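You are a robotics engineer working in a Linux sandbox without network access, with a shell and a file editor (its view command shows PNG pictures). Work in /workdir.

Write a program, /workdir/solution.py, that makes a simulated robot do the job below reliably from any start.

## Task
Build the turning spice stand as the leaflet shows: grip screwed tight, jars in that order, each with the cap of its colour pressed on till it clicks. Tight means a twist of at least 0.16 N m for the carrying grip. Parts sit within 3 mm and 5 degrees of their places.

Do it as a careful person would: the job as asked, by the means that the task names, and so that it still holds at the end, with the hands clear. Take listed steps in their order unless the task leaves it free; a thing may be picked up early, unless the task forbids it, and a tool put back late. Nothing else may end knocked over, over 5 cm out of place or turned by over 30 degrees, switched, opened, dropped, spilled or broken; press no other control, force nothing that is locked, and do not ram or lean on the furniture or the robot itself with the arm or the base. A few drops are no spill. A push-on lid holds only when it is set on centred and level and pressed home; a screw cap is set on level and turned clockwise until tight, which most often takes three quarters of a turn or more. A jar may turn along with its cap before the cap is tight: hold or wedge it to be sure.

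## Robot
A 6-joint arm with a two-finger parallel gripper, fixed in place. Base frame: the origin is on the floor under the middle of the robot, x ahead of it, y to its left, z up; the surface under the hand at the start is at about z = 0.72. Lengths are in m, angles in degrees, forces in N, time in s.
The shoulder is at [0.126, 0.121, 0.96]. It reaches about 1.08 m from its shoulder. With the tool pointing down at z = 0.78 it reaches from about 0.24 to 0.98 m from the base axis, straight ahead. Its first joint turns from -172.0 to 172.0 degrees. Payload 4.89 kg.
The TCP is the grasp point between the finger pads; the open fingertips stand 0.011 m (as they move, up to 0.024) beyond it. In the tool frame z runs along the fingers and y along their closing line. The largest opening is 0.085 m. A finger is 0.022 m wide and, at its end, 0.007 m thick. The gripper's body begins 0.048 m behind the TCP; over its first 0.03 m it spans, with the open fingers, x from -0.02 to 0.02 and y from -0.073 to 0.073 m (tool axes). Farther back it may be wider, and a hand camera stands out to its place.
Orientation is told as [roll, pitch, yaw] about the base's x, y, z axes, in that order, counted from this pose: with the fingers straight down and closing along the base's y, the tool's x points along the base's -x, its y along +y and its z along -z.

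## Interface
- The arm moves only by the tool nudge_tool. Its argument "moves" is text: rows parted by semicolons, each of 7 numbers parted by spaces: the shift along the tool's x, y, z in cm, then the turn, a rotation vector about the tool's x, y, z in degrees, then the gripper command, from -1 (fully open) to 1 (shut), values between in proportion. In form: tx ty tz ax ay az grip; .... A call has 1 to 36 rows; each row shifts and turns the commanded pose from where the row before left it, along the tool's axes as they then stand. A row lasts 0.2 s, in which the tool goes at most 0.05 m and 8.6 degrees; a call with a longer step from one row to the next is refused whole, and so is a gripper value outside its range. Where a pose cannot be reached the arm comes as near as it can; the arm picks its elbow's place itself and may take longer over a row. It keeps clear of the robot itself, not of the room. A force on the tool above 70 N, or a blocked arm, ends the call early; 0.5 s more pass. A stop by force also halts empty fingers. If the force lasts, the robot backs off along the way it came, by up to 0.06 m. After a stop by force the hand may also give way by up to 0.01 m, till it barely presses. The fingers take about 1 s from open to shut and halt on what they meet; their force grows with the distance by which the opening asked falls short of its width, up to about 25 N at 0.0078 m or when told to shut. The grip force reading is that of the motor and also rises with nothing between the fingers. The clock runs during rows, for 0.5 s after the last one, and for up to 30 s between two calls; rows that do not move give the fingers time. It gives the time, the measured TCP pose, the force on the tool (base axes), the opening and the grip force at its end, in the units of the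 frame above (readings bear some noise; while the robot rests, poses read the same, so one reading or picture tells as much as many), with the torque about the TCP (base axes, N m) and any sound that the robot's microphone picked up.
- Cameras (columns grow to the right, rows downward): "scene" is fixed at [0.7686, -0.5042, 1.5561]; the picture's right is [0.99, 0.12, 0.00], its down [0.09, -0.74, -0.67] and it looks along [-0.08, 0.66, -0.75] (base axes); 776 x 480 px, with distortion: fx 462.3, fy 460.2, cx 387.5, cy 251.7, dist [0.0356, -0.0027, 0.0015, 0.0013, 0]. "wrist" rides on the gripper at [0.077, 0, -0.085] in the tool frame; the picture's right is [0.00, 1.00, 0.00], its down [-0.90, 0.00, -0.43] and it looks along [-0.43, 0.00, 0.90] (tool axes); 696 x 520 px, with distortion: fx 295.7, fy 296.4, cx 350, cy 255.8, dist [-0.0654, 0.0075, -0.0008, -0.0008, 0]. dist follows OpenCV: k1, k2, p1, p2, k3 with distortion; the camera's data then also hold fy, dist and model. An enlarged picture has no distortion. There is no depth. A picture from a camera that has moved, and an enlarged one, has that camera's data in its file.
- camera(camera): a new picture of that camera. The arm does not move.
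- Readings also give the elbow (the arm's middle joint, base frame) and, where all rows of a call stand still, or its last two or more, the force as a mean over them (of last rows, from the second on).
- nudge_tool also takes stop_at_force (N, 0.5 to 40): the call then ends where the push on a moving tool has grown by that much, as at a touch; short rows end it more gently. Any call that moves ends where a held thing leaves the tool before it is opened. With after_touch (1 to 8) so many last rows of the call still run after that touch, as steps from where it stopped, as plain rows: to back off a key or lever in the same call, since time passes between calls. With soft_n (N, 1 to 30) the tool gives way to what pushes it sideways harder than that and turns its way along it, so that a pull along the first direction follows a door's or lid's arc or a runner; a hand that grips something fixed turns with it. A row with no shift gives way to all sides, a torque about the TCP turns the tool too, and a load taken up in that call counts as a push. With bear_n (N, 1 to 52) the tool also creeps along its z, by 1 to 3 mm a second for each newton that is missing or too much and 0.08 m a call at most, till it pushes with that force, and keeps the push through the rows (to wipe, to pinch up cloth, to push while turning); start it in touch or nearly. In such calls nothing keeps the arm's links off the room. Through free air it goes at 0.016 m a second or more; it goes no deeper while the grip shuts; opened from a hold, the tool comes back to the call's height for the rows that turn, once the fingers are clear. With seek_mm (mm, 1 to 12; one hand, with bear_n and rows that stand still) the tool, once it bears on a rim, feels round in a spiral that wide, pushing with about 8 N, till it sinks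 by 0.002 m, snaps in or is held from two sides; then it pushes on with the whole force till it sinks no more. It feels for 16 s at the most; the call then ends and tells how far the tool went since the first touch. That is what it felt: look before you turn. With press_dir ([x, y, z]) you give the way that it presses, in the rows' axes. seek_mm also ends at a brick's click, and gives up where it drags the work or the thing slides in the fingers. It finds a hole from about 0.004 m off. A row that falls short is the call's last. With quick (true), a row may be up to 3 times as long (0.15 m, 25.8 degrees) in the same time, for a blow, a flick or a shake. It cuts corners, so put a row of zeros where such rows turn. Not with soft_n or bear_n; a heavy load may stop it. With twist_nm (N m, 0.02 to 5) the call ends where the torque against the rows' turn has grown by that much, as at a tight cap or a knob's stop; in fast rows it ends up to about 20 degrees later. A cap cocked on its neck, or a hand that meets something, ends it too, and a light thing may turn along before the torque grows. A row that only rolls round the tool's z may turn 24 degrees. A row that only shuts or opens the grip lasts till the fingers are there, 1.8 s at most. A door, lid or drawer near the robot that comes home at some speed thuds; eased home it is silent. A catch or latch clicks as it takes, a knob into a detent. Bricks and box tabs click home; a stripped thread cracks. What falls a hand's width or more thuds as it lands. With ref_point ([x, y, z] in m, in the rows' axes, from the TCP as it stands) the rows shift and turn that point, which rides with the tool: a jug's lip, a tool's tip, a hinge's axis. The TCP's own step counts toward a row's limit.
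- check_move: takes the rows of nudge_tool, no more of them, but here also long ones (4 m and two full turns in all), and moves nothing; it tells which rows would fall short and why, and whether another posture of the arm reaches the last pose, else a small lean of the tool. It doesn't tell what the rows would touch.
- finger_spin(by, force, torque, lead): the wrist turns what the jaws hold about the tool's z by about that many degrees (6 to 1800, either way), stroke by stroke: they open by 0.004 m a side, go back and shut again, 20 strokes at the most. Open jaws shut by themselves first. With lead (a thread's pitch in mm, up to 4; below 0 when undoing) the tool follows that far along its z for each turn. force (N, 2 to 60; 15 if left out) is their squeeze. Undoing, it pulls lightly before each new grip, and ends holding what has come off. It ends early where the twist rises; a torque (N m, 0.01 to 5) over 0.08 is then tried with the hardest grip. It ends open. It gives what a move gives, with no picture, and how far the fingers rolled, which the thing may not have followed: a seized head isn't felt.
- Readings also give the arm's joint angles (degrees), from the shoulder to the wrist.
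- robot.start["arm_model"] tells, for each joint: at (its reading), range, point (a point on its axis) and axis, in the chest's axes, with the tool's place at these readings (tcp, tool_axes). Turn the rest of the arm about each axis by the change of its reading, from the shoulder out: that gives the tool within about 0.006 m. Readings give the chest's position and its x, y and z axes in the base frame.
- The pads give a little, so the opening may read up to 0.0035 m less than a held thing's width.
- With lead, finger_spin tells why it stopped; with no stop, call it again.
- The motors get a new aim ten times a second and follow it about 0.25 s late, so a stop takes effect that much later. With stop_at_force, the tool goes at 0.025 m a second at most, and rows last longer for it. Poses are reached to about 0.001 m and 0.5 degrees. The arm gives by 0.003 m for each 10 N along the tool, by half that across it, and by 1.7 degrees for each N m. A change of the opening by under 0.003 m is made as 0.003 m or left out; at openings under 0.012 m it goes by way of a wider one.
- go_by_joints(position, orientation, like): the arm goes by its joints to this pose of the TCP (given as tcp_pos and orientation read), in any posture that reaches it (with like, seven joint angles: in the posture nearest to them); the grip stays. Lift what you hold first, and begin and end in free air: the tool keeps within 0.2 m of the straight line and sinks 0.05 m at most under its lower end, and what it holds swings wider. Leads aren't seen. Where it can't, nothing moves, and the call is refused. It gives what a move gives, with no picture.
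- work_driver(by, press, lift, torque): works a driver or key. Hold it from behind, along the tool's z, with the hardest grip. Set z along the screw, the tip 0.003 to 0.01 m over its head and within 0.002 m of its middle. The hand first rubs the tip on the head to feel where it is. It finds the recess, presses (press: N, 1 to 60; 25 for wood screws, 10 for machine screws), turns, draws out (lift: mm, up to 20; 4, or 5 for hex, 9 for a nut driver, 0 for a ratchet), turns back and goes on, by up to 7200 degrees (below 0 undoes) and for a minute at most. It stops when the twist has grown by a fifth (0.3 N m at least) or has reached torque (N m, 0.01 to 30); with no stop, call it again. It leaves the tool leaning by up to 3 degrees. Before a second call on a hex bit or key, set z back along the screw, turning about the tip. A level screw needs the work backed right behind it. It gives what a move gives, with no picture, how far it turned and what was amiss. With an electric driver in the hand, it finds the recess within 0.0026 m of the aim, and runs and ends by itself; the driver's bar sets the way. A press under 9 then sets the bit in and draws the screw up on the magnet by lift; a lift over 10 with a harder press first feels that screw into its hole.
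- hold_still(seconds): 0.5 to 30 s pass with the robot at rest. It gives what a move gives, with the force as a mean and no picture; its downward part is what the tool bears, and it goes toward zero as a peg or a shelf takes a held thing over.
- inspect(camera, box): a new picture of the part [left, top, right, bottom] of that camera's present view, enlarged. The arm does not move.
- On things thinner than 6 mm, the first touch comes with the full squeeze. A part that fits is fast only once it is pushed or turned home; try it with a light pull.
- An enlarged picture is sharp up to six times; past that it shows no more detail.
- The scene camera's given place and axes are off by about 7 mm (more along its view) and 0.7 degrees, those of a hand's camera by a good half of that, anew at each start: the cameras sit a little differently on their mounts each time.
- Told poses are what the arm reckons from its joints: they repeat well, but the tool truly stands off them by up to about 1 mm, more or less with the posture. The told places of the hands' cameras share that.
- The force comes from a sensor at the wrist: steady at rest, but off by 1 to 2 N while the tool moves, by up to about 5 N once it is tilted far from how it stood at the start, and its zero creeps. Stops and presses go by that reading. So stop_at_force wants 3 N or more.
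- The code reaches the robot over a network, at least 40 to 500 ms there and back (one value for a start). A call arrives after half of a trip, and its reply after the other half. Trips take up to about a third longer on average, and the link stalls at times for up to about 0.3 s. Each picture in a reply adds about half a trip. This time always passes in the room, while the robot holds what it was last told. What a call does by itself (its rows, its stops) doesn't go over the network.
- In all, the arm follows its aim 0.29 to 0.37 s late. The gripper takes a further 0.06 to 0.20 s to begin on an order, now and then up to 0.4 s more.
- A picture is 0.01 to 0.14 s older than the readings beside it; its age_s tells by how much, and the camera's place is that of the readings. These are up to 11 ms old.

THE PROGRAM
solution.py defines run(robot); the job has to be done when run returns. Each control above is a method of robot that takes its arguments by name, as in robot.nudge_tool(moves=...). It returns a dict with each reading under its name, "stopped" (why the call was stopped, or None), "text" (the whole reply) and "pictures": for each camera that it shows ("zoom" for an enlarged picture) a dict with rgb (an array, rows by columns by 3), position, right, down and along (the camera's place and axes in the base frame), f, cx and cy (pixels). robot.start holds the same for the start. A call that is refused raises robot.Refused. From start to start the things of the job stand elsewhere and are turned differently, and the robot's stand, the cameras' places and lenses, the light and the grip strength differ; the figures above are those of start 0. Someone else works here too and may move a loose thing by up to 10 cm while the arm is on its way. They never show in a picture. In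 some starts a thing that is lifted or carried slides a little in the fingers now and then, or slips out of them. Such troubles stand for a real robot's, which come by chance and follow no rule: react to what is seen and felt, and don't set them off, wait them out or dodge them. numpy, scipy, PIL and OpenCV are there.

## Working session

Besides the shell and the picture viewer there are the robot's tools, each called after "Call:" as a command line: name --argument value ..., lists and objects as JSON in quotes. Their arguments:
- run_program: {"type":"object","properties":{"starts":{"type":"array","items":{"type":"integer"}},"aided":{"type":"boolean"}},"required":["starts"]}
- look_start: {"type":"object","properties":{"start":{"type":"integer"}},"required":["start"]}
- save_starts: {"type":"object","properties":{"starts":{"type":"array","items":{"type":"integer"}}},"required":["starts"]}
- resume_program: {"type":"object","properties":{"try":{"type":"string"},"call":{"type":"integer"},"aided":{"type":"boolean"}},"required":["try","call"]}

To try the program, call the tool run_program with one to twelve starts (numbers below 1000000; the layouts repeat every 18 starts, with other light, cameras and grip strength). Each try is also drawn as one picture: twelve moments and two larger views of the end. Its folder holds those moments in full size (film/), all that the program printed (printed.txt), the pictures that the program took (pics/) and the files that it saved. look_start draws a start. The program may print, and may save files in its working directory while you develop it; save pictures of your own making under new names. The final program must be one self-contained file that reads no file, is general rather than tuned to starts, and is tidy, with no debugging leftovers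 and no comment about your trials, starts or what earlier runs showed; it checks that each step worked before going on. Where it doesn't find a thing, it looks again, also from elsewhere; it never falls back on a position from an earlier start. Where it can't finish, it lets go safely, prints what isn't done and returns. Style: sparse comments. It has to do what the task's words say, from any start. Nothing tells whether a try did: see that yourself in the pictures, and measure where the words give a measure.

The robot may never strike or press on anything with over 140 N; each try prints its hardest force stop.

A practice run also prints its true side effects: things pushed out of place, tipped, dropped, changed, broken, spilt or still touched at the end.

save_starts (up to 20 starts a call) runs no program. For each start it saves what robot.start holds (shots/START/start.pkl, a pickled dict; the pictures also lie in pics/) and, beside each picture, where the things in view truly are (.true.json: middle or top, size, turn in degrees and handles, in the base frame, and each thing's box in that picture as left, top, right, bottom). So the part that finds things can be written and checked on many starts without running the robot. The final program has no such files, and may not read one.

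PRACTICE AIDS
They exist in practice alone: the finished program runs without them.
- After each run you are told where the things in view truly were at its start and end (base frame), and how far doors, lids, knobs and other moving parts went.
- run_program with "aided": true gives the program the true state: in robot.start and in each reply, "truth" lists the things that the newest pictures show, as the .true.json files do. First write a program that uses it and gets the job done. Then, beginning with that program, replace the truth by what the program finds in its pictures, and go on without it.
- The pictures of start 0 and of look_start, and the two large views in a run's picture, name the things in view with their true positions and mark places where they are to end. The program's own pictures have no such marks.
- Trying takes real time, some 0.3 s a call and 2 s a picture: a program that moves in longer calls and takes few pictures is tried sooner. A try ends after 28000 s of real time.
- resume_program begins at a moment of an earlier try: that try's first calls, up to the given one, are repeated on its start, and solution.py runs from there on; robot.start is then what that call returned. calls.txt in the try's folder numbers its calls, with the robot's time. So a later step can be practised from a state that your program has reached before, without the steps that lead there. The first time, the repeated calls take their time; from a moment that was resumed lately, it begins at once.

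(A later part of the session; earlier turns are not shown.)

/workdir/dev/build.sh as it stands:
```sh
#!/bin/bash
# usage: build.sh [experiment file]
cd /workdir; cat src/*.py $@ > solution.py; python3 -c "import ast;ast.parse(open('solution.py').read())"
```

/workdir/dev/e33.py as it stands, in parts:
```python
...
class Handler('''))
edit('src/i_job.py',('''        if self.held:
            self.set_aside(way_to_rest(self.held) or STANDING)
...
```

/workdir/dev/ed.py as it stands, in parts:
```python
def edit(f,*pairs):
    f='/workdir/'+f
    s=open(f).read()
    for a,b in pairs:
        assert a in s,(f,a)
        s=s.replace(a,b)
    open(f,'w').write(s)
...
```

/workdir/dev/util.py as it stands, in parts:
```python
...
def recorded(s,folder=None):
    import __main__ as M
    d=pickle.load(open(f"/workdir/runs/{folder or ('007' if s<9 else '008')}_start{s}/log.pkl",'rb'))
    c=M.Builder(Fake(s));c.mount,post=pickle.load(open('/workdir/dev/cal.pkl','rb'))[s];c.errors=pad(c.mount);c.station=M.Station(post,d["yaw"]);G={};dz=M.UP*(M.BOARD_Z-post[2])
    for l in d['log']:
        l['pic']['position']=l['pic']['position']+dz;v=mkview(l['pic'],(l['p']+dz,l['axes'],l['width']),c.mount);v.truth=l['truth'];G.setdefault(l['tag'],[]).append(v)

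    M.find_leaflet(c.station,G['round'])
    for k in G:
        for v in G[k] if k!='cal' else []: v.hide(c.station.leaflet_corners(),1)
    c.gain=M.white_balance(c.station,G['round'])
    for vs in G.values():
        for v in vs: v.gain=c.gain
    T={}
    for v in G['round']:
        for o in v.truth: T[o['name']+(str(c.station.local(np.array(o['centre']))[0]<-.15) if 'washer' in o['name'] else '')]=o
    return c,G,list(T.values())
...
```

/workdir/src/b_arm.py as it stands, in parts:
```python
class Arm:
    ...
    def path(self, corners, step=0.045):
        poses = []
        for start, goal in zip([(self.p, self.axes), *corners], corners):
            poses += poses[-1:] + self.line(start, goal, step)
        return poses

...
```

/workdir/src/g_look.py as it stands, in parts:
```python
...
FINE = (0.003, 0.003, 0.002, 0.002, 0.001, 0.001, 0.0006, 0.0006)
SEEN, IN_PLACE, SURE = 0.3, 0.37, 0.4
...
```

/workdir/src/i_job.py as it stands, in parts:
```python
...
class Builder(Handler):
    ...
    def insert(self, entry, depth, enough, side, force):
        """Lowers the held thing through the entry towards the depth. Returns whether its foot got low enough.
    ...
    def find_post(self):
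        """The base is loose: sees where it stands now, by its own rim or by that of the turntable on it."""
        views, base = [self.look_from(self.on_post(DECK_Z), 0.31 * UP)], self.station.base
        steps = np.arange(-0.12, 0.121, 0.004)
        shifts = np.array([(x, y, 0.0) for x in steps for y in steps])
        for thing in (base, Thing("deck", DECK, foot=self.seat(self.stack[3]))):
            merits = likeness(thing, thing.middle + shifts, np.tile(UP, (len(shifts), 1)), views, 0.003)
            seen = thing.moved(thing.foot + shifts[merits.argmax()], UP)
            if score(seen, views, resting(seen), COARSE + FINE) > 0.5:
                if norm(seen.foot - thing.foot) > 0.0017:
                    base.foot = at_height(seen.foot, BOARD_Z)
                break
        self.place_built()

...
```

```bash
cd /workdir; cat src/c_shapes.py src/d_view.py src/e_station.py
```

```text
# ---------------------------------------------------------------- parts

class Shape:
    """A turned part. Lengths are given in mm, as (radius, height over its foot).

    `rings` are its visible edges, `paint` its coloured zones ({} for its own colour), `hull` cylinders round it.
    `holds` are ways to grip it: the height of the contact and how far the fingertips go past that."""

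    def __init__(self, outline, rings, paint=(), hull=None, bore=0, perch=0, poses=(UP,), width=0, holds=()):
        self.outline, self.rings, self.holds = (np.array(a, float) / 1000 for a in (outline, rings, holds))
        self.paint = [(low / 1000, high / 1000, colour) for low, high, colour in paint]
        self.bore, self.perch, self.width, self.poses = bore / 1000, perch / 1000, width / 1000, poses
        self.radius, self.height = self.outline.max(axis=0)
        self.size = np.hypot(self.radius, self.height / 2)
        self.reversible = len(outline) == 2
        self.hull = np.array(hull, float) / 1000 if hull else np.array([(self.radius, 0.0, self.height)])

    def radius_at(self, h):
        return np.interp(h, self.outline[:, 1], self.outline[:, 0], left=-1.0, right=-1.0)

    def in_sight(self, points, eye):
        steps = np.geomspace(0.0004, 2.2 * max(self.radius, self.height / 2), 22)
        ray = points[:, None] + unit(eye - points)[:, None] * steps[:, None]
        inside = np.hypot(ray[..., 0], ray[..., 1]) < self.radius_at(ray[..., 2]) - 0.00005
        return ~(inside & (ray[..., 2] > 5e-5) & (ray[..., 2] < self.height - 5e-5)).any(axis=1)

    def edges(self, eye, spacing):
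        """Points and tangents of the edges seen from `eye`, all in the part's own frame."""
        points, tangents = [], []
        for r, h in self.rings:
            t = np.linspace(0, 2 * np.pi, int(np.clip(2 * np.pi * r / spacing, 8, 120)), endpoint=False)
            points.append(np.column_stack([r * np.cos(t), r * np.sin(t), np.full(len(t), h)]))
            tangents.append(np.column_stack([-np.sin(t), np.cos(t), 0 * t]))
        for (r0, h0), (r1, h1) in zip(self.outline, self.outline[1:]):
            if h1 - h0 < 0.003:
                continue
            graze = (r0 + (r1 - r0) / (h1 - h0) * (eye[2] - h0)) / max(np.hypot(eye[0], eye[1]), 1e-6)
            if abs(graze) < 1:
                count = int(np.clip((h1 - h0) / spacing, 2, 40))
                s = (np.arange(count)[:, None] + 0.5) / count
                for t in np.arctan2(eye[1], eye[0]) + np.arccos(graze) * np.array([-1, 1]):
                    a, b = (np.array([r * np.cos(t), r * np.sin(t), h]) for r, h in ((r0, h0), (r1, h1)))
                    points.append(a + s * (b - a))
                    tangents.append(np.tile(unit(b - a), (count, 1)))
        points, tangents = np.vstack(points), np.vstack(tangents)
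        seen = self.in_sight(points, eye)
        return points[seen], tangents[seen]


LYING = [heading(side) for side in range(0, 360, 20)]
LEANING = [unit(2 * UP + heading(side)) for side in range(0, 360, 60)]
BASE = Shape([(80, 0), (80, 8.4), (78, 9.4), (6, 14.4), (6, 88), (4, 89.5), (4, 104.5), (3, 105.5)],
             [(79, 0), (80, 0.9), (79.8, 8.4), (6, 88), (3, 105.5)], [(0, 14, "black")],
             hull=[(80, 0, 11), (45, 0, 15), (6, 0, 106)])
WASHER = Shape([(25, 0), (25, 4)], [(25, 0.5), (25, 3.5), (24.5, 4), (6.5, 4), (6.5, 0)], [(0, 4, "steel")],
               bore=6.5, perch=12, poses=[UP, *LEANING], width=50, holds=[(2, 6), (2, 1.2)])
BALL_RING = Shape([(25, 0), (25, 6)], [(25, 0.5), (25, 5.5), (24.5, 6), (6.5, 6), (6.5, 0)], [(0, 6, "brass")],
                  bore=6.5, perch=12, poses=[UP, *LEANING], width=50, holds=[(3, 6), (3, 2.2)])
TURNTABLE = Shape([(100, 0), (100, 8), (15, 8.01), (15, 40)],
                  [(100, 0.5), (100, 7.6), (15, 8.01), (14.8, 39.8), (6.5, 40), (6.5, 0)], [(0, 40, "grey")],
                  hull=[(100, 0, 8), (15, 0, 40)], bore=6.5, width=30, holds=[(25, 10), (28, 6)])
DECK = Shape([(100, 0), (100, 7.6)], [(100, 0), (100, 7.6)], [(0, 8, "grey")], bore=15)
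POCKET = Shape([(25.5, 0), (25.5, 8.3)], [(25.5, 0), (25.5, 8.3), (22.1, 8.3)], [(0, 9, "grey")], bore=22)
COLLAR = Shape([(13, 0), (13, 16)], [(13, 0.5), (13, 15.5), (12.5, 16), (6.5, 16), (6.5, 0)], [(0, 16, "brass")],
               bore=6.5, poses=[UP, *LEANING, *LYING[:9]], width=26,
               holds=[(8, 5), (9, 2), (12.5, 2.5), (3.5, 2.5)])
GRIP = Shape([(13, 0), (13, 17.8), (12.5, 17.81), (11, 26), (14.6, 43), (15, 69.5), (9, 78)],
             [(13, 0.2), (13, 17.8), (15, 69.5), (9, 78), (5.2, 0)], [(0, 18, "brass"), (18, 78, "brown")],
             hull=[(13, 0, 34), (15, 34, 78)], bore=4, poses=[UP, *LYING],
             width=29.5, holds=[(55, 15), (54, 7), (52, 3.5)])
JAR = Shape([(19.6, 1.5), (19.6, 24), (21, 24.01), (21, 44), (21, 49.5), (17, 50), (17, 58.5), (16, 60)],
            [(19.6, 1.5), (21.1, 24), (21.1, 44), (17, 50.5), (17, 58.7), (16, 60), (1.9, 60)],
            [(24, 44, "{} label"), (51, 60, "{}")], hull=[(21, 0, 50), (17, 0, 60)], poses=[UP, -UP, *LYING],
            width=42, holds=[(38, 8), (40, 3.5), (24, 6), (12, 6)])
JAR_TOP = Shape([(17, 0), (17, 7.5), (16, 9)], [(17, 0), (17, 7.7), (16, 9), (1.9, 9)], [(0, 9, "{}")])
CAP = Shape([(21, 0), (21, 14.3), (19.5, 16)], [(21, 0.3), (21, 14.3), (19.5, 16), (18.2, 0)], [(0, 16, "{}")],
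            poses=[UP, -UP, *LEANING, *LYING], width=42, holds=[(8, 5), (9, 2), (12.5, 2.5), (3.5, 2.5)])

TABLE_Z, BOARD_Z, STACK_Z, DECK_Z, POST_TOP = 0.720, 0.728, 0.746, 0.768, 0.834
PITCH, CAP_SEAT = 0.073, 0.052  # the pockets' distance from the post; a cap's foot over that of its jar


class Thing:
    """A part and where it is: the middle of its foot and the direction of its axis."""

    def __init__(self, name, shape, colour=None, foot=None, axis=UP):
        self.name, self.shape, self.colour = name, shape, colour
        self.foot, self.axis = foot, axis
        self.built = False

    def point(self, h):
        return self.foot + h * self.axis

    @property
    def middle(self):
        return self.point(self.shape.height / 2)

    @property
    def tilt(self):
        return angle(self.axis, UP)

    @property
    def upright(self):
        return self.tilt < 0.15

    def moved(self, foot, axis):
        return Thing(self.name, self.shape, self.colour, np.array(foot, float), unit(axis))

    def turn_over(self):
        self.foot, self.axis = self.point(self.shape.height), -self.axis

    def skin(self):
        """Points on the rims of the thing's hull."""
        first, second = across(self.axis)
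        rims = []
        for radius, low, high in self.shape.hull:
            t = np.linspace(0, 2 * np.pi, int(12 + 300 * radius), endpoint=False)[:, None]
            ring = radius * (np.cos(t) * first + np.sin(t) * second)
            rims += [self.point(h) + ring for h in np.linspace(low, high, int((high - low) / 0.02) + 2)]
        return np.vstack(rims)

    def edges(self, eye, spacing):
        frame = np.column_stack([*across(self.axis), self.axis])
        points, tangents = self.shape.edges(frame.T @ (eye - self.foot), spacing)
        return self.foot + points @ frame.T, tangents @ frame.T


# ---------------------------------------------------------------- pictures

DAMPING = [20.0, 20, 20] + [1] * 13
LIKELY_ERROR = 0.01


class View:
    """A picture without distortion. `arm` and `errors` are given for the camera on the hand."""

    def __init__(self, picture, arm=None, errors=None, gain=None, shaded=False):
        self.lens = np.array([[picture["f"], 0, picture["cx"]],
                              [0, picture.get("fy", picture["f"]), picture["cy"]], [0, 0, 1.0]])
        distortion = np.array(picture.get("dist", np.zeros(5)), float)
        rgb = np.ascontiguousarray(picture["rgb"], np.uint8)
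        self.size = np.array(rgb.shape[1::-1])
        self.rgb = cv2.undistort(rgb, self.lens, distortion) if distortion.any() else rgb
        u, _, v = np.linalg.svd(np.array([picture["right"], picture["down"], picture["along"]], float))
        self.eye, self.axes = np.array(picture["position"], float), u @ v
        self.gain, self.shaded = gain, shaded
        self.free = np.zeros(rgb.shape[:2], np.uint8)
        self.free[3:-3, 3:-3] = 1
        self.maps = {}
        if arm:
            self.told = self.eye + arm.offset, self.axes
            self.sway = np.hstack([block_diag(arm.axes, arm.axes), arm.model.sway(arm.p, arm.axes, self.eye)])
            self.place(errors)
            parts = hand_parts(round(arm.width * 1000))
            for part in parts[:-2] + parts[-1:]:
                self.hide(arm.p + part @ arm.axes.T, 5)

    @property
    def image(self):
        return self.rgb.astype(np.float32)

    def place(self, errors):
        """Corrects the told pose by the camera's shift and turn on the hand and by the errors of four joints."""
        change = self.sway @ errors
        self.eye, self.axes = self.told[0] + change[:3], self.told[1] @ turn(change[3:]).T

    def hide(self, points, grow=3):
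        ahead = points[(points - self.eye) @ self.axes[2] > 0.008]
        if len(ahead) > 2:
            hull = cv2.convexHull(self.project(ahead).clip(-9000, 9000).astype(np.int32))
            cv2.fillConvexPoly(self.free, hull, 0)
            cv2.polylines(self.free, [hull], True, 0, grow)

    def project(self, points):
        c = (points - self.eye) @ (self.lens @ self.axes).T
        return c[..., :2] / np.maximum(c[..., 2:], 1e-3)

    def scale(self, point):
        """Pixels per metre at this point."""
        return self.lens[0, 0] / max((point - self.eye) @ self.axes[2], 0.02)

    def sample(self, image, pixels):
        rows = pixels.reshape(len(pixels), -1, 2).astype(np.float32)
        values = cv2.remap(image, rows, None, cv2.INTER_LINEAR)
        return values.reshape(pixels.shape[:-1] + image.shape[2:])

    def index(self, pixels):
        return tuple(np.clip(pixels[..., i] + 0.5, 0, self.size[i] - 1).astype(int) for i in (1, 0))

    def shows(self, pixels):
        return self.free[self.index(pixels)] > 0

    def match_edges(self, points, tangents, reach):
        """For each model point: how far off the nearest picture edge lies (m), along which way, how clearly."""
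        pixels = self.project(points)
        along = unit(self.project(points + 1e-4 * tangents) - pixels)
        normal = along[:, ::-1] * [1, -1]
        scale = self.scale(points.mean(axis=0))
        span = max(reach * scale, 1.5)
        stride = max(0.5, span / 12)
        offsets = np.arange(-int(span / stride) - 3, int(span / stride) + 4) * stride
        grid = pixels[:, None] + offsets[:, None] * normal[:, None]
        blur = round(max(0.6, 0.8 * stride), 1)
        if blur not in self.maps:
            self.maps[blur] = cv2.GaussianBlur(np.sqrt(self.image + 8) * 2000, (0, 0), blur).astype(np.uint16)
        profile = sum(self.sample(self.maps[blur], grid + k * along[:, None]) / 300 for k in (-1.5, 0, 1.5))
        slope = np.linalg.norm(profile[:, 2:] - profile[:, :-2], axis=2) / (2 * stride) * (blur + 0.6)
        left, mid, right = slope[:, :-2], slope[:, 1:-1], slope[:, 2:]
        merit = np.sqrt(mid) * ((mid >= left) & (mid > right)) * np.exp(-(offsets[2:-2] / span) ** 2 * 1.5)
        pick = np.arange(len(points)), merit.argmax(axis=1)
        bend = np.minimum(left[pick] - 2 * mid[pick] + right[pick], -1e-6)
        found = offsets[2:-2][pick[1]] + stride * np.clip((left[pick] - right[pick]) / (2 * bend), -0.5, 0.5)
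        clear = mid[pick] ** 2 / (mid[pick] ** 2 + 4.0 ** 2) * (merit[pick] > 0)
        way = np.stack([((self.project(points + 1e-5 * e) - pixels) * normal).sum(axis=1) for e in np.eye(3)], 1) / 1e-5
        gain = np.linalg.norm(way, axis=1)
        return found / gain, way / gain[:, None], clear, self.shows(grid[:, [0, len(offsets) // 2, -1]]).all(axis=1)


def fit(thing, views, reaches, pull=None, errors=None):
    """Moves the thing (and adjusts the camera's errors, if given) until its edges lie on those of the pictures.

    `pull` gives the thing's priors as rows (six weights for its shift and turn, wanted change).
    Returns the share of its edges that was found in place."""
    size = 6 if errors is None else 6 + len(errors)
    for reach in reaches:
        rows, wanted, hits = [np.diag(DAMPING[:size])], [np.zeros(size)], np.zeros(2)
        for view in views:
            if errors is not None:
                view.place(errors)
            scale = view.scale(thing.middle)
            points, tangents = thing.edges(view.eye, max(0.001, 3 / scale))
            keep = view.shows(view.project(points))
            if keep.sum() < 6:
                continue
            points = points[keep]
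            off, way, clear, seen = view.match_edges(points, tangents[keep], reach)
            spread = max(0.35 * reach, 0.45 / scale)
            weight = seen * np.sqrt(clear) / (1 + (off / spread) ** 2) / (3 * spread)
            block = [way, np.cross(points - thing.middle, way)]
            if errors is not None:
                block.append(-np.hstack([way, np.cross(points - view.eye, way)]) @ view.sway)
            rows.append(np.hstack(block) * weight[:, None])
            wanted.append(off * weight)
            hits += (seen * clear * (np.abs(off) < max(0.0004, 0.8 / scale))).sum(), seen.sum()
        for weights, change in (pull(thing) if pull else []) + [(np.append([0, 0, 0], thing.axis * 1e4), 0.0)]:
            rows.append(np.pad(weights, (0, size - 6)))
            wanted.append([change])
        if errors is not None:
            rows.append(np.eye(size)[6:] / LIKELY_ERROR)
            wanted.append(-errors / LIKELY_ERROR)
        step = np.linalg.lstsq(np.vstack(rows), np.concatenate(wanted), rcond=None)[0]
        middle, thing.axis = thing.middle + step[:3], turn(step[3:6]) @ thing.axis
        thing.foot = middle - thing.axis * thing.shape.height / 2
        if errors is not None:
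            errors += step[6:]
    return hits[0] / max(hits[1], 12)


def keep_at(thing, direction, value, spread):
    """Prior: the thing's middle lies at `value` along the direction."""
    return np.append(direction, [0, 0, 0]) / spread, (value - thing.middle @ direction) / spread


def keep_square(thing, direction, spread):
    """Prior: the thing's axis is at right angles to the direction."""
    return np.append([0, 0, 0], np.cross(thing.axis, direction)) / spread, -(thing.axis @ direction) / spread


def keep_upright(thing, spread=1e-4):
    return [keep_square(thing, direction, spread) for direction in np.eye(3)[:2]]


def resting(thing):
    """Priors for a thing that is known to stand or lie flat at its present height."""
    height, stands = thing.middle[2], abs(thing.axis[2]) > 0.5
    return lambda t: [keep_at(t, UP, height, 0.0001), *(keep_upright(t) if stands else [keep_square(t, UP, 1e-4)])]


def staying(thing, shift, lean, way=UP):
    """Priors that hold a thing near its present direction, and near its present place along this way."""
    value, directions = thing.middle @ way, across(thing.axis)
    return lambda t: [keep_at(t, way, value, shift)] + [keep_square(t, direction, lean) for direction in directions]


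# ---------------------------------------------------------------- the work place

# Outlines as (x from, x to, y from, y to), from the post's first place: x along the board, y towards the leaflet.
BOARD = (-0.490, 0.430, -0.105, 0.225)
TABLE = (-0.625, 0.565, -0.355, 0.428)
LEAFLET = (-0.2415, 0.1815, 0.230, 0.428)
LEAFLET_LEAN, LEAFLET_TOP = 0.566, 0.99
WALLS = (-0.63, 0.435)
PEGS = ((-0.040, 0.160), (0.045, 0.160), (-0.255, 0.173))
PEG = Shape([(12, 0), (12, 12), (4.5, 12.01), (4.5, 20)], [(12, 12)], hull=[(12, 0, 12), (4.5, 0, 20)])


def card_at(z):
    return LEAFLET[2] + LEAFLET_LEAN * (z - TABLE_Z - 0.004), z


def outside(xy, outline):
    """Signed distance to a rectangle."""
    x = np.maximum(outline[0] - xy[..., 0], xy[..., 0] - outline[1])
    y = np.maximum(outline[2] - xy[..., 1], xy[..., 1] - outline[3])
    return corner_distance(x, y)


def corner_distance(a, b):
    return np.hypot(np.maximum(a, 0), np.maximum(b, 0)) + np.minimum(np.maximum(a, b), 0)


def distance_to(thing, points):
    rel = points - thing.foot
    h = rel @ thing.axis
    r = np.sqrt(np.maximum((rel * rel).sum(axis=-1) - h * h, 0))
    return np.min([corner_distance(r - radius, np.maximum(low - h, h - high))
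                   for radius, low, high in thing.shape.hull], axis=0)


class Plan:
    """Level axes that are turned by `yaw` about an origin."""

    def __init__(self, origin, yaw):
        self.origin, self.yaw = origin, yaw

    @property
    def axes(self):
        return np.array([heading(self.yaw), heading(self.yaw + 90)])

    def local(self, points):
        return (points - self.origin) @ self.axes.T

    def place(self, x, y, z):
        return at_height(self.origin + np.array([x, y]) @ self.axes, z)


class Station(Plan):
    """The table with its board, base and leaflet."""

    def __init__(self, post, yaw):
        super().__init__(at_height(post, BOARD_Z), yaw)
        self.base = Thing("base", BASE, foot=self.origin)
        self.leaflet, self.doubt = Plan(self.origin, yaw), 0.1

    def floor(self, points):
        return np.where(outside(self.local(points), BOARD) < 0, BOARD_Z, TABLE_Z)

    def from_post(self, points):
        return np.linalg.norm((points - self.base.foot)[..., :2], axis=-1)

    def pegs(self):
        return [Thing("peg", PEG, foot=self.place(*xy, BOARD_Z)) for xy in PEGS]

    def leaflet_corners(self):
        return np.array([self.leaflet.place(x, y, z) for x in LEAFLET[:2]
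                         for y, z in (card_at(TABLE_Z), card_at(LEAFLET_TOP), (LEAFLET[3], TABLE_Z))])

    def wall_distance(self, points):
        """How far each point is from the walls and the leaflet."""
        xy, own, z = self.local(points), self.leaflet.local(points), points[..., 2]
        front = (card_at(z)[0] - own[..., 1]) / np.hypot(1, LEAFLET_LEAN)
        beside = np.maximum(LEAFLET[0] - own[..., 0], own[..., 0] - LEAFLET[1]) - self.doubt
        leaflet = corner_distance(corner_distance(front, beside), z - LEAFLET_TOP)
        return np.min([leaflet, xy[..., 0] - WALLS[0], WALLS[1] - xy[..., 1]], axis=0)

    def distance(self, points, things=(), upward=1):
        """How far each point is from the furniture and the given things; `upward` weighs the heights."""
        xy, z = self.local(points), points[..., 2]
        parts = [upward * (z - TABLE_Z), corner_distance(outside(xy, BOARD), upward * (z - BOARD_Z)),
                 self.wall_distance(points)]
        low, high = points.reshape(-1, 3).min(axis=0), points.reshape(-1, 3).max(axis=0)
        for thing in (self.base, *self.pegs(), *things):
            near = thing.shape.size + 0.07
            if (thing.middle > low - near).all() and (thing.middle < high + near).all():
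                parts.append(distance_to(thing, points))
        return np.min(parts, axis=0)


def from_above(view, image, centre, half, cell, z):
    """The image laid out on the level z round a centre, and where the view covers that."""
    steps = np.arange(-round(half / cell), round(half / cell) + 1) * cell
    x, y = np.meshgrid(centre[0] + steps, centre[1] + steps)
    points = np.stack([x, y, np.full_like(x, z)], axis=-1)
    pixels = view.project(points)
    return view.sample(image, pixels), view.shows(pixels), points


def find_station(view, centre, spread, yaws, cell):
    """Matches the pattern of wooden board, dark base and plain table."""
    image = cv2.GaussianBlur(view.image, (0, 0), 1.0)
    warmth = np.clip((image[..., 0] - image[..., 2]) / (image.sum(axis=2) + 60), 0, 0.3)
    half = 0.66
    seen, covered, points = from_above(view, warmth, centre, spread + half, cell, BOARD_Z)
    covered = covered.astype(np.float32)
    seen = seen * covered
    size = round(half / cell)
    grid = np.stack([*np.meshgrid(*[np.arange(-size, size + 1) * cell] * 2), np.zeros([2 * size + 1] * 2)], axis=-1)
    best = (-1.0, None)
    for yaw in yaws:
        xy = Plan(np.zeros(3), yaw).local(grid)
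        radius = np.hypot(xy[..., 0], xy[..., 1])
        weight = (outside(xy, BOARD) < 0.09) * (xy[..., 1] < BOARD[3]) * np.where(radius < 0.11, 3.0, 1.0)
        wood = (outside(xy, BOARD) < 0) * (radius > BASE.radius) * weight
        n, w, s, ss, sw = (cv2.matchTemplate(a, b.astype(np.float32), cv2.TM_CCORR) for a, b in (
            (covered, weight), (covered, wood), (seen, weight), (seen * seen, weight), (seen, wood)))
        n = np.maximum(n, 1)
        match = (sw - s * w / n) / np.sqrt(np.maximum((ss - s * s / n) * (w - w * w / n), 1e-3))
        match *= np.minimum(1, n / (0.35 * weight.sum()))
        row, column = np.unravel_index(match.argmax(), match.shape)
        if match[row, column] > best[0]:
            best = float(match[row, column]), Station(points[row + size, column + size], yaw)
    return best[1]


def fit_yaw(station, views):
    """Turns the station about its post until the board's outline lies on that of the pictures."""
    corners = np.array([(BOARD[i], BOARD[j]) for i, j in ((0, 3), (0, 2), (1, 2), (1, 3))])
    s = np.linspace(0.03, 0.97, 60)[:, None]
    for reach in (0.02, 0.012, 0.006, 0.004):
        moment = weight = 0.0
        for view, (a, b) in itertools.product(views, zip(corners, corners[1:])):
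            points = np.array([station.place(*xy, BOARD_Z) for xy in a + s * (b - a)])
            points = points[view.shows(view.project(points))]
            if len(points) > 5:
                along = np.tile(unit((b - a) @ station.axes), (len(points), 1))
                off, way, clear, seen = view.match_edges(points, along, reach)
                lever = np.cross(points - station.origin, way)[:, 2]
                trust = seen * clear / (1 + (off / (0.4 * reach)) ** 2)
                moment, weight = moment + (trust * lever * off).sum(), weight + (trust * lever ** 2).sum()
        station.yaw += np.degrees(moment / max(weight, 0.01))


def find_leaflet(station, views):
    """Places the leaflet by the side edges of its dark floor and the foot of its bright card."""

    def brightening(a, b, shifts, views):
        total = np.zeros(len(shifts))
        for view in views:
            pixels = view.project(np.linspace(a, b, 40) + shifts[:, None])
            level, seen = np.log(view.sample(view.image, pixels)[..., 2] + 5), view.shows(pixels)
            total[1:-1] += ((level[2:] - level[:-2]).clip(-0.15, 0.15) * seen[2:] * seen[:-2]).sum(axis=1)
        return total

    options = []
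    for yaw in station.yaw + np.arange(-5, 5.1, 0.4):
        plan = Plan(station.origin, yaw)
        plan.origin = plan.origin + station.place(0, LEAFLET[2], 0) - plan.place(0, LEAFLET[2], 0)
        shifts = np.outer(np.arange(-0.15, 0.15, 0.001), plan.axes[0])
        left, right = (sign * brightening(plan.place(x, 0.3, 0.7215), plan.place(x, 0.4, 0.7215), shifts,
                                          [view for view in views if sign * (plan.local(view.eye)[0] - x) > 0.06])
                       for x, sign in zip(LEAFLET, (-1, 1)))
        sides = np.sqrt(left.clip(0) * right.clip(0))
        plan.origin = plan.origin + shifts[sides.argmax()]
        shifts = np.outer(np.arange(-0.02, 0.03, 0.001), plan.axes[1])
        front = brightening(*(plan.place(x, LEAFLET[2], 0.7245) for x in LEAFLET[:2]), shifts, views)
        plan.origin = plan.origin + shifts[front.argmax()]
        options.append((sides.max() + front.max(), plan))
    station.leaflet, station.doubt = max(options, key=lambda option: option[0])[1], 0.0
```

```bash
cd /workdir; python3 - <<'E'
import sys
sys.path.insert(0,'/workdir/dev'); from ed import *
edit('src/i_job.py',("COARSE + FINE) > 0.5:","COARSE + FINE) > SURE:"))
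E
bash dev/build.sh dev/trace.py; mkdir -p bak/src8; cp src/*.py bak/src8/; cat src/e_tfind.py src/f_motion.py
```

```text
# ---------------------------------------------------------------- finding parts

CHANCE = 0.25  # what an edge that cannot be seen counts for
WOOD = np.array([0.87, 0.735, 0.525])
# Hue in degrees, saturation and brightness (the table top being 1), each as the range that counts fully.
COLOURS = {
    "red": ((-6, 8), (0.55, 1), (0.2, 2)), "orange": ((16, 27), (0.68, 1), (0.5, 2)),
    "yellow": ((44, 56), (0.62, 1), (0.55, 2)), "green": ((100, 160), (0.35, 1), (0.15, 2)),
    "blue": ((-150, -125), (0.35, 1), (0.2, 2)), "white": (None, (0, 0.17), (0.78, 2)),
    "black": (None, (0, 0.3), (0, 0.4)), "brass": ((34, 45), (0.6, 1), (0.3, 1.6)),
    "brown": ((8, 22), (0.42, 0.8), (0.12, 0.8)), "steel": (None, (0, 0.26), (0.45, 1.0)),
    "grey": (None, (0, 0.14), (0.35, 0.75)), "white label": (None, (0, 0.26), (0.6, 2)),
}


def white_balance(station, views):
    """The gains that give the board its known colour."""
    spots = np.array([station.place(x, y, BOARD_Z) for x in np.arange(*BOARD[:2], 0.01)
                      for y in np.arange(*BOARD[2:], 0.01)])
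    seen = np.vstack([view.sample(view.image, view.project(spots))[view.shows(view.project(spots))] for view in views])
    warmth = (seen[:, 0] - seen[:, 2]) / (seen.sum(axis=1) + 60)
    return WOOD / np.median(seen[np.abs(warmth - np.median(warmth)) < 0.04], axis=0)


def colour_map(view, colour):
    """How well each pixel fits the colour, in per cent; in the hand's shade, colour tells less."""
    if colour not in view.maps:
        rgb = cv2.GaussianBlur(view.image, (0, 0), 0.8) * view.gain.astype(np.float32)
        hue, saturation, value = cv2.split(cv2.cvtColor(rgb, cv2.COLOR_RGB2HSV))
        fits = np.ones_like(hue)
        for channel, span, soft in zip((wrap(hue), saturation, value), COLOURS[colour], (6, 0.12, 0.18)):
            if span:
                fits *= np.clip(1 - np.maximum(span[0] - channel, channel - span[1]) / soft, 0, 1)
        view.maps[colour] = np.rint(100 * np.maximum(fits, 0.5 * view.shaded)).astype(np.uint8)
    return view.maps[colour]


def paint_maps(view, thing):
    """The colour map of each painted zone of the thing."""
    names = [name.format(thing.colour) for *_, name in thing.shape.paint]
    return np.dstack([colour_map(view, name if name in COLOURS else thing.colour) for name in names])


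def edge_map(view, blur):
    """The local edge direction as a doubled-angle vector, whose length is the edge's clarity in per cent."""
    if ("edges", blur) not in view.maps:
        image = cv2.GaussianBlur(np.sqrt(view.image + 8) * 20, (0, 0), max(0.8, blur / 2))
        dx, dy = (cv2.Sobel(image, cv2.CV_32F, *order) / 8 for order in ((1, 0), (0, 1)))
        xx, yy, xy = (cv2.GaussianBlur((a * b).sum(axis=2), (0, 0), blur) for a, b in ((dx, dx), (dy, dy), (dx, dy)))
        vectors = np.dstack([yy - xx, -2 * xy]) / (xx + yy + 16 / blur)[..., None]
        view.maps["edges", blur] = np.rint(100 * vectors).astype(np.int8)
    return view.maps["edges", blur]


@functools.lru_cache(maxsize=None)
def aspects(shape):
    """Edge points, their tangents and painted points round the middle, as seen from each tenth degree of elevation."""
    profile = np.vstack([[shape.bore, 0], shape.outline, [shape.bore, shape.height]])
    length = np.linalg.norm(np.diff(profile, axis=0), axis=1)
    area = np.append(0, np.cumsum(length * (profile[1:, 0] + profile[:-1, 0])))
    count = np.arange(1500)
    r, h = (np.interp((count + 0.5) / len(count) * area[-1], area, column) for column in profile.T)
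    skin = np.column_stack([r * np.cos(2.39996 * count), r * np.sin(2.39996 * count), h])
    coat = np.full(len(count), -1)
    for index, (low, high, _) in enumerate(shape.paint):
        coat[(h >= low) & (h <= high)] = index
    middle, table = UP * shape.height / 2, []
    for elevation in np.radians(np.arange(-90, 91, 10)):
        eye = middle + 0.3 * np.array([np.cos(elevation), 0, np.sin(elevation)])
        points, tangents = shape.edges(eye, 0.002)
        painted = np.flatnonzero(shape.in_sight(skin, eye) & (coat >= 0))
        painted = painted if len(painted) else np.flatnonzero(coat >= 0)
        painted = painted[np.linspace(0, len(painted) - 1, 24).astype(int)]
        some = np.linspace(0, len(points) - 1, 64).astype(int)
        sight = unit(points - eye) * 0.3
        crowd = np.exp(-np.linalg.norm(sight[some, None] - sight, axis=2) ** 2 / 0.002 ** 2).sum(axis=1)
        table.append((points[some] - middle, tangents[some], len(points) / crowd, skin[painted] - middle, coat[painted]))
    return [np.array(column) for column in zip(*table)]


def likeness(thing, middles, axes, views, slack):
    """How much the pictures look like the thing at each of these places, from 0 to 1."""
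    points, tangents, share, painted, coat = aspects(thing.shape)
    share = share / share[9:].mean()
    sums = np.zeros((4, len(middles)))
    for view in views:
        near = np.flatnonzero((np.abs(2 * view.project(middles) / view.size - 1) < 1).all(axis=1))
        if not len(near):
            continue
        toward, axis = unit(view.eye - middles[near]), axes[near]
        rise = (toward * axis).sum(axis=1)
        first = unit(toward - rise[:, None] * axis)
        frames = np.stack([first, np.cross(axis, first), axis], axis=1)
        aspect = np.rint(np.degrees(np.arcsin(rise.clip(-1, 1))) / 10).astype(int) + 9
        weight = 0.3 / np.linalg.norm(view.eye - middles[near], axis=1)
        rim = middles[near, None] + points[aspect] @ frames
        pixels = view.project(rim)
        u, v = unit(view.project(rim + 1e-4 * tangents[aspect] @ frames) - pixels).transpose(2, 0, 1)
        blur = 2 ** max(0, round(2 * np.log2(slack * view.scale(middles[near].mean(axis=0)))) / 2)
        edge, seen = edge_map(view, blur)[view.index(pixels)] / 100, view.shows(pixels)
        agree = np.maximum(edge[..., 0] * (u * u - v * v) + edge[..., 1] * 2 * u * v, -0.2)
        sums[:2, near] += weight * [(seen * share[aspect] * (agree - CHANCE)).mean(axis=1), seen.mean(axis=1)]
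        pixels = view.project(middles[near, None] + painted[aspect] @ frames)
        fits, seen = paint_maps(view, thing)[(*view.index(pixels), coat[aspect])] / 100, view.shows(pixels)
        sums[2:, near] += weight * [(seen * fits).mean(axis=1), seen.mean(axis=1)]
    return np.maximum(CHANCE + sums[0] / (sums[1] + 0.15), 0) * np.sqrt(sums[2] / (sums[3] + 0.15))


def rest_height(shape, axes):
    """How high the middle lies when the thing touches a level floor."""
    rise, (radius, low, high) = axes[..., 2:], shape.hull.T
    ends = np.maximum((shape.height / 2 - low) * rise, (shape.height / 2 - high) * rise)
    return (radius * np.sqrt(np.maximum(1 - rise ** 2, 0)) + ends).max(axis=-1)


def search(thing, views, spots, floor):
    """Likely poses of the thing over these spots, the best first."""
    shape, random = thing.shape, np.random.default_rng(0)
    probes = np.array([spots, spots])
    probes[..., 2] = floor(spots) + [[min(shape.radius, shape.height / 2)], [0.8 * shape.height]]
    glow, count = 0.0, 0.1
    for view in views:
        pixels, spread = view.project(probes), 0.5 * shape.radius * view.scale(spots.mean(axis=0))
        paint, busy = paint_maps(view, thing).max(axis=2) / 100, ((edge_map(view, 1.0) / 100) ** 2).sum(axis=2)
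        hint = np.minimum(cv2.GaussianBlur(paint, (0, 0), spread), 4 * cv2.GaussianBlur(busy, (0, 0), 1.5 * spread))
        glow, count = glow + hint[view.index(pixels)] * view.shows(pixels), count + view.shows(pixels)
    glow = (glow / count).max(axis=0)
    spots = spots[np.argsort(-glow)[:min(8000, (glow > 0.12).sum())]]
    if not len(spots):
        return []
    poses = np.array(shape.poses)
    axes, middles = np.tile(poses, (len(spots), 1)), np.repeat(spots, len(poses), axis=0)
    middles[:, 2] = floor(middles) + rest_height(shape, axes) + shape.perch / 2
    merit = np.concatenate([likeness(thing, middles[i:i + 1500], axes[i:i + 1500], views, 0.003)
                            for i in range(0, len(middles), 1500)])
    seeds = []
    while len(seeds) < 24 and merit.max() > 0.05:
        seeds.append(merit.argmax())
        near = np.linalg.norm(middles - middles[seeds[-1]], axis=1) < 0.45 * shape.radius
        merit[near & (axes @ axes[seeds[-1]] > 0.85)] = 0
    if not seeds:
        return []
    middles, axes, each = middles[seeds], axes[seeds], np.arange(len(seeds))
    for size in (0.005, 0.004, 0.003, 0.003, 0.002, 0.002, 0.0015, 0.001, 0.001, 0.0007):
        scatter = random.normal(size=(2, len(seeds), 60, 3)) * size * np.linspace(0, 1, 60)[:, None] ** 0.5
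        tried = middles[:, None] + scatter[0]
        leaning = unit(axes[:, None] + scatter[1] / max(shape.radius, shape.height / 2))
        raised = tried[..., 2] - floor(tried) - rest_height(shape, leaning)
        tried[..., 2] += raised.clip(-0.008, 0.02) - raised
        merit = likeness(thing, tried.reshape(-1, 3), leaning.reshape(-1, 3), views, 0.6 * size).reshape(len(seeds), -1)
        middles, axes = tried[each, merit.argmax(axis=1)], leaning[each, merit.argmax(axis=1)]
    found = []
    for i in np.argsort(-merit.max(axis=1) * np.where(axes[:, 2] < -0.5, 0.85, 1)):
        near = [pose for pose in found if norm(pose.middle - middles[i]) < 0.02]
        if len(near) < 4 and all(norm(pose.middle - middles[i]) > 0.008 or pose.axis @ axes[i] < 0.9 for pose in near):
            found.append(thing.moved(middles[i] - axes[i] * shape.height / 2, axes[i]))
    return found


# ---------------------------------------------------------------- free ways

CAMERA = np.array([0.077, 0.0, -0.085])
SIGHT = unit([-0.14, 0.0, 1.0])
ARM_RADIUS = 0.058


def arm_spheres(elbow, fore, knuckle, wrist, z):
    left, link = unit(knuckle - fore), unit(wrist - knuckle)
    runs = [(elbow, fore, 8), (fore - 0.02 * left, knuckle, 4), (knuckle - 0.02 * link, wrist, 4),
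            (wrist - 0.02 * z, wrist + 0.04 * z, 3), (elbow, elbow + 0.16 * left, 3)]
    return np.vstack([np.linspace(*run) for run in runs])


class Cell:
    """The robot in its station: what is where, what the hand holds, and which ways are free."""

    def __init__(self, robot):
        self.robot, self.arm = robot, Arm(robot)
        self.station = None
        self.errors, self.gain = np.zeros(10), None
        self.wide = View(robot.start["pictures"]["wrist"])
        self.wide_pose = self.arm.p, self.arm.axes
        self.things = []
        self.carried = self.held = self.span = None
        self.failed_grasps, self.failed_looks = [], []

    def obstacles(self, *but):
        return [thing for thing in self.things if thing.foot is not None and thing not in but]

    def room(self, poses, points, things):
        """The clearance of the arm and of these points of the hand at each pose."""
        postures = [self.arm.model.solve(p, axes[:, 2]) for p, axes in poses]
        if None in postures:
            return np.full(len(poses), -1.0)
        spheres = np.array([arm_spheres(*places, axes[:, 2]) for _, axes, places in postures])
        hand = np.array([p + points @ axes.T for p, axes in poses])
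        return np.min([self.station.distance(hand, things, upward=3).min(axis=1),
                       self.station.distance(spheres, things).min(axis=1) - ARM_RADIUS,
                       [self.arm.model.self_clearance(joints) for joints, _, _ in postures]], axis=0)

    def load_points(self):
        points = hand_points(self.arm.width if self.held else self.arm.opening)
        return np.vstack([points, self.held.skin()]) if self.held else points

    def within_reach(self, p, axes):
        """The nearest place to p, towards the robot, that the hand gets to."""
        for back in np.arange(0, 0.5, 0.02):
            q = p - back * unit(flat(p))
            if self.arm.model.joints(q, axes, margin=5.0) is not None:
                return q
        return p

    def ways_out(self, pose, level):
        """Corners that lead from a pose back along the fingers, up over the level and away from the leaflet."""
        p, axes = pose
        ways = {}
        for back, lift, ahead in itertools.product((0, 0.05), (0, 0.04, 0.08, 0.14, 0.22), (0, 0.12, 0.24)):
            places = [p, p - back * axes[:, 2]]
            places.append(self.within_reach(at_height(places[-1], max(places[-1][2], level + lift)), axes))
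            places.append(self.within_reach(places[-1] - ahead * self.station.axes[1], axes))
            places = places[:1] + [b for a, b in zip(places, places[1:]) if norm(b - a) > 0.001]
            ways[np.round(places, 4).tobytes()] = [(q, axes) for q in places]
        return list(ways.values())

    def route(self, goal):
        """Corners of a short, free way from here to the goal, or None."""
        start = self.arm.p, self.arm.axes
        points, things = self.load_points(), self.obstacles()
        ends = list(zip((start[0], goal[0]), self.room([start, goal], points, things)))
        if ends[1][1] <= 0:
            return None
        level = BOARD_Z + JAR.height + 0.016 + max(-(points @ axes[2]).min() for _, axes in (start, goal))
        halfway = at_height((start[0] + goal[0]) / 2, level + 0.12)
        detours = [self.station.place(0, -0.17, level + 0.12), halfway + 0.15 * unit(flat(halfway))]
        ways = [[start, goal]] if norm(goal[0] - start[0]) < 0.03 else []
        ways += [out + middle + back[::-1] for out in self.ways_out(start, level) for back in self.ways_out(goal, level)
                 for middle in ([], *([(p, hanging(bearing(p) + 90))] for p in detours))]
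        ways.sort(key=lambda way: sum(norm(b[0] - a[0]) + 0.03 for a, b in zip(way, way[1:])))
        known = {}

        def clearance(a, b):
            """The least room on a leg; near the two ends it need only be as much as they have."""
            key = np.round([*a[0], *b[0], *a[1][0], *b[1][0]], 4).tobytes()
            if key not in known:
                try:
                    poses = self.arm.line(a, b, 0.015)
                    room, places = self.room(poses, points, things), np.array([p for p, _ in poses])
                    needed = np.min([0.1 * np.linalg.norm(places - p, axis=1) + own - 0.0015 for p, own in ends], axis=0)
                    known[key] = np.where(room > needed, 1.0, room).min()
                except Trouble:
                    known[key] = -1.0
            return known[key]

        def is_free(way, margin):
            legs = sorted(zip(way, way[1:]), key=lambda leg: leg[0][1] is not leg[1][1])
            return all(clearance(*leg) > margin for leg in legs)

        free = (way[1:] for margin in (0.012, 0.005, 0.001) for way in ways if is_free(way, margin))
        return next(filter(self.arm.can_follow, itertools.islice(free, 12)), None)

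    def travel(self, *goals):
        """Goes to the first of these poses to which there is a free way."""
        way = next(filter(None, map(self.route, goals)), None)
        if way is None:
            raise NoWay("there is no free way")
        self.follow(way)

    def follow(self, way):
        reply = self.arm.go(*way, pause=1)
        if reply["stopped"] or norm(self.arm.p - way[-1][0]) > 0.01:
            raise Trouble(f"the arm did not get through ({reply['stopped'] or 'it fell short'})")

    def take(self, reply, name):
        return View(reply["pictures"][name], self.arm, self.errors, self.gain, shaded=name == "zoom")

    def vantages(self, target, offset, side=None):
        """Free poses with the camera near `target + offset`, looking at the target."""
        points, things = self.load_points(), self.obstacles()
        side = bearing(self.arm.axes[:, 0]) if side is None else side
        homeward = unit(flat(self.station.place(0, -0.5, 0) - target))
        for shift, roll in itertools.product(np.arange(0, 1.3, 0.15), (0, 180, 30, -30, 150, -150, 60, -60, 90, -90)):
            sight = -unit(offset + shift * norm(offset) * homeward)
            axes = tool_axes(sight, heading(side + roll)) @ swing(SIGHT, UP)
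            pose = target - sight * norm(offset) - axes @ CAMERA, axes
            if self.arm.model.joints(*pose, margin=6.0) is not None and self.room([pose], points, things)[0] > 0.02:
                yield pose

    def face(self, target, offset, side=None):
        self.travel(*itertools.islice(self.vantages(target, offset, side), 0, 13, 3))

    def look(self):
        return self.take(self.robot.camera(camera="wrist"), "wrist")

    def look_closely(self, point, radius):
        """An enlarged picture of the hand's camera round this point."""
        p, axes = self.wide_pose
        point = p + axes @ (self.arm.axes.T @ (point - self.arm.p) - self.errors[:3])
        half = max(radius * self.wide.scale(point), self.wide.size[1] / 12) * self.wide.size / self.wide.size[1]
        half = np.minimum(half, self.wide.size / 2)
        centre = np.clip(self.wide.project(point), half, self.wide.size - half)
        box = [int(v) for v in (*(centre - half), *(centre + half))]
        return self.take(self.robot.inspect(camera="wrist", box=box), "zoom")
```

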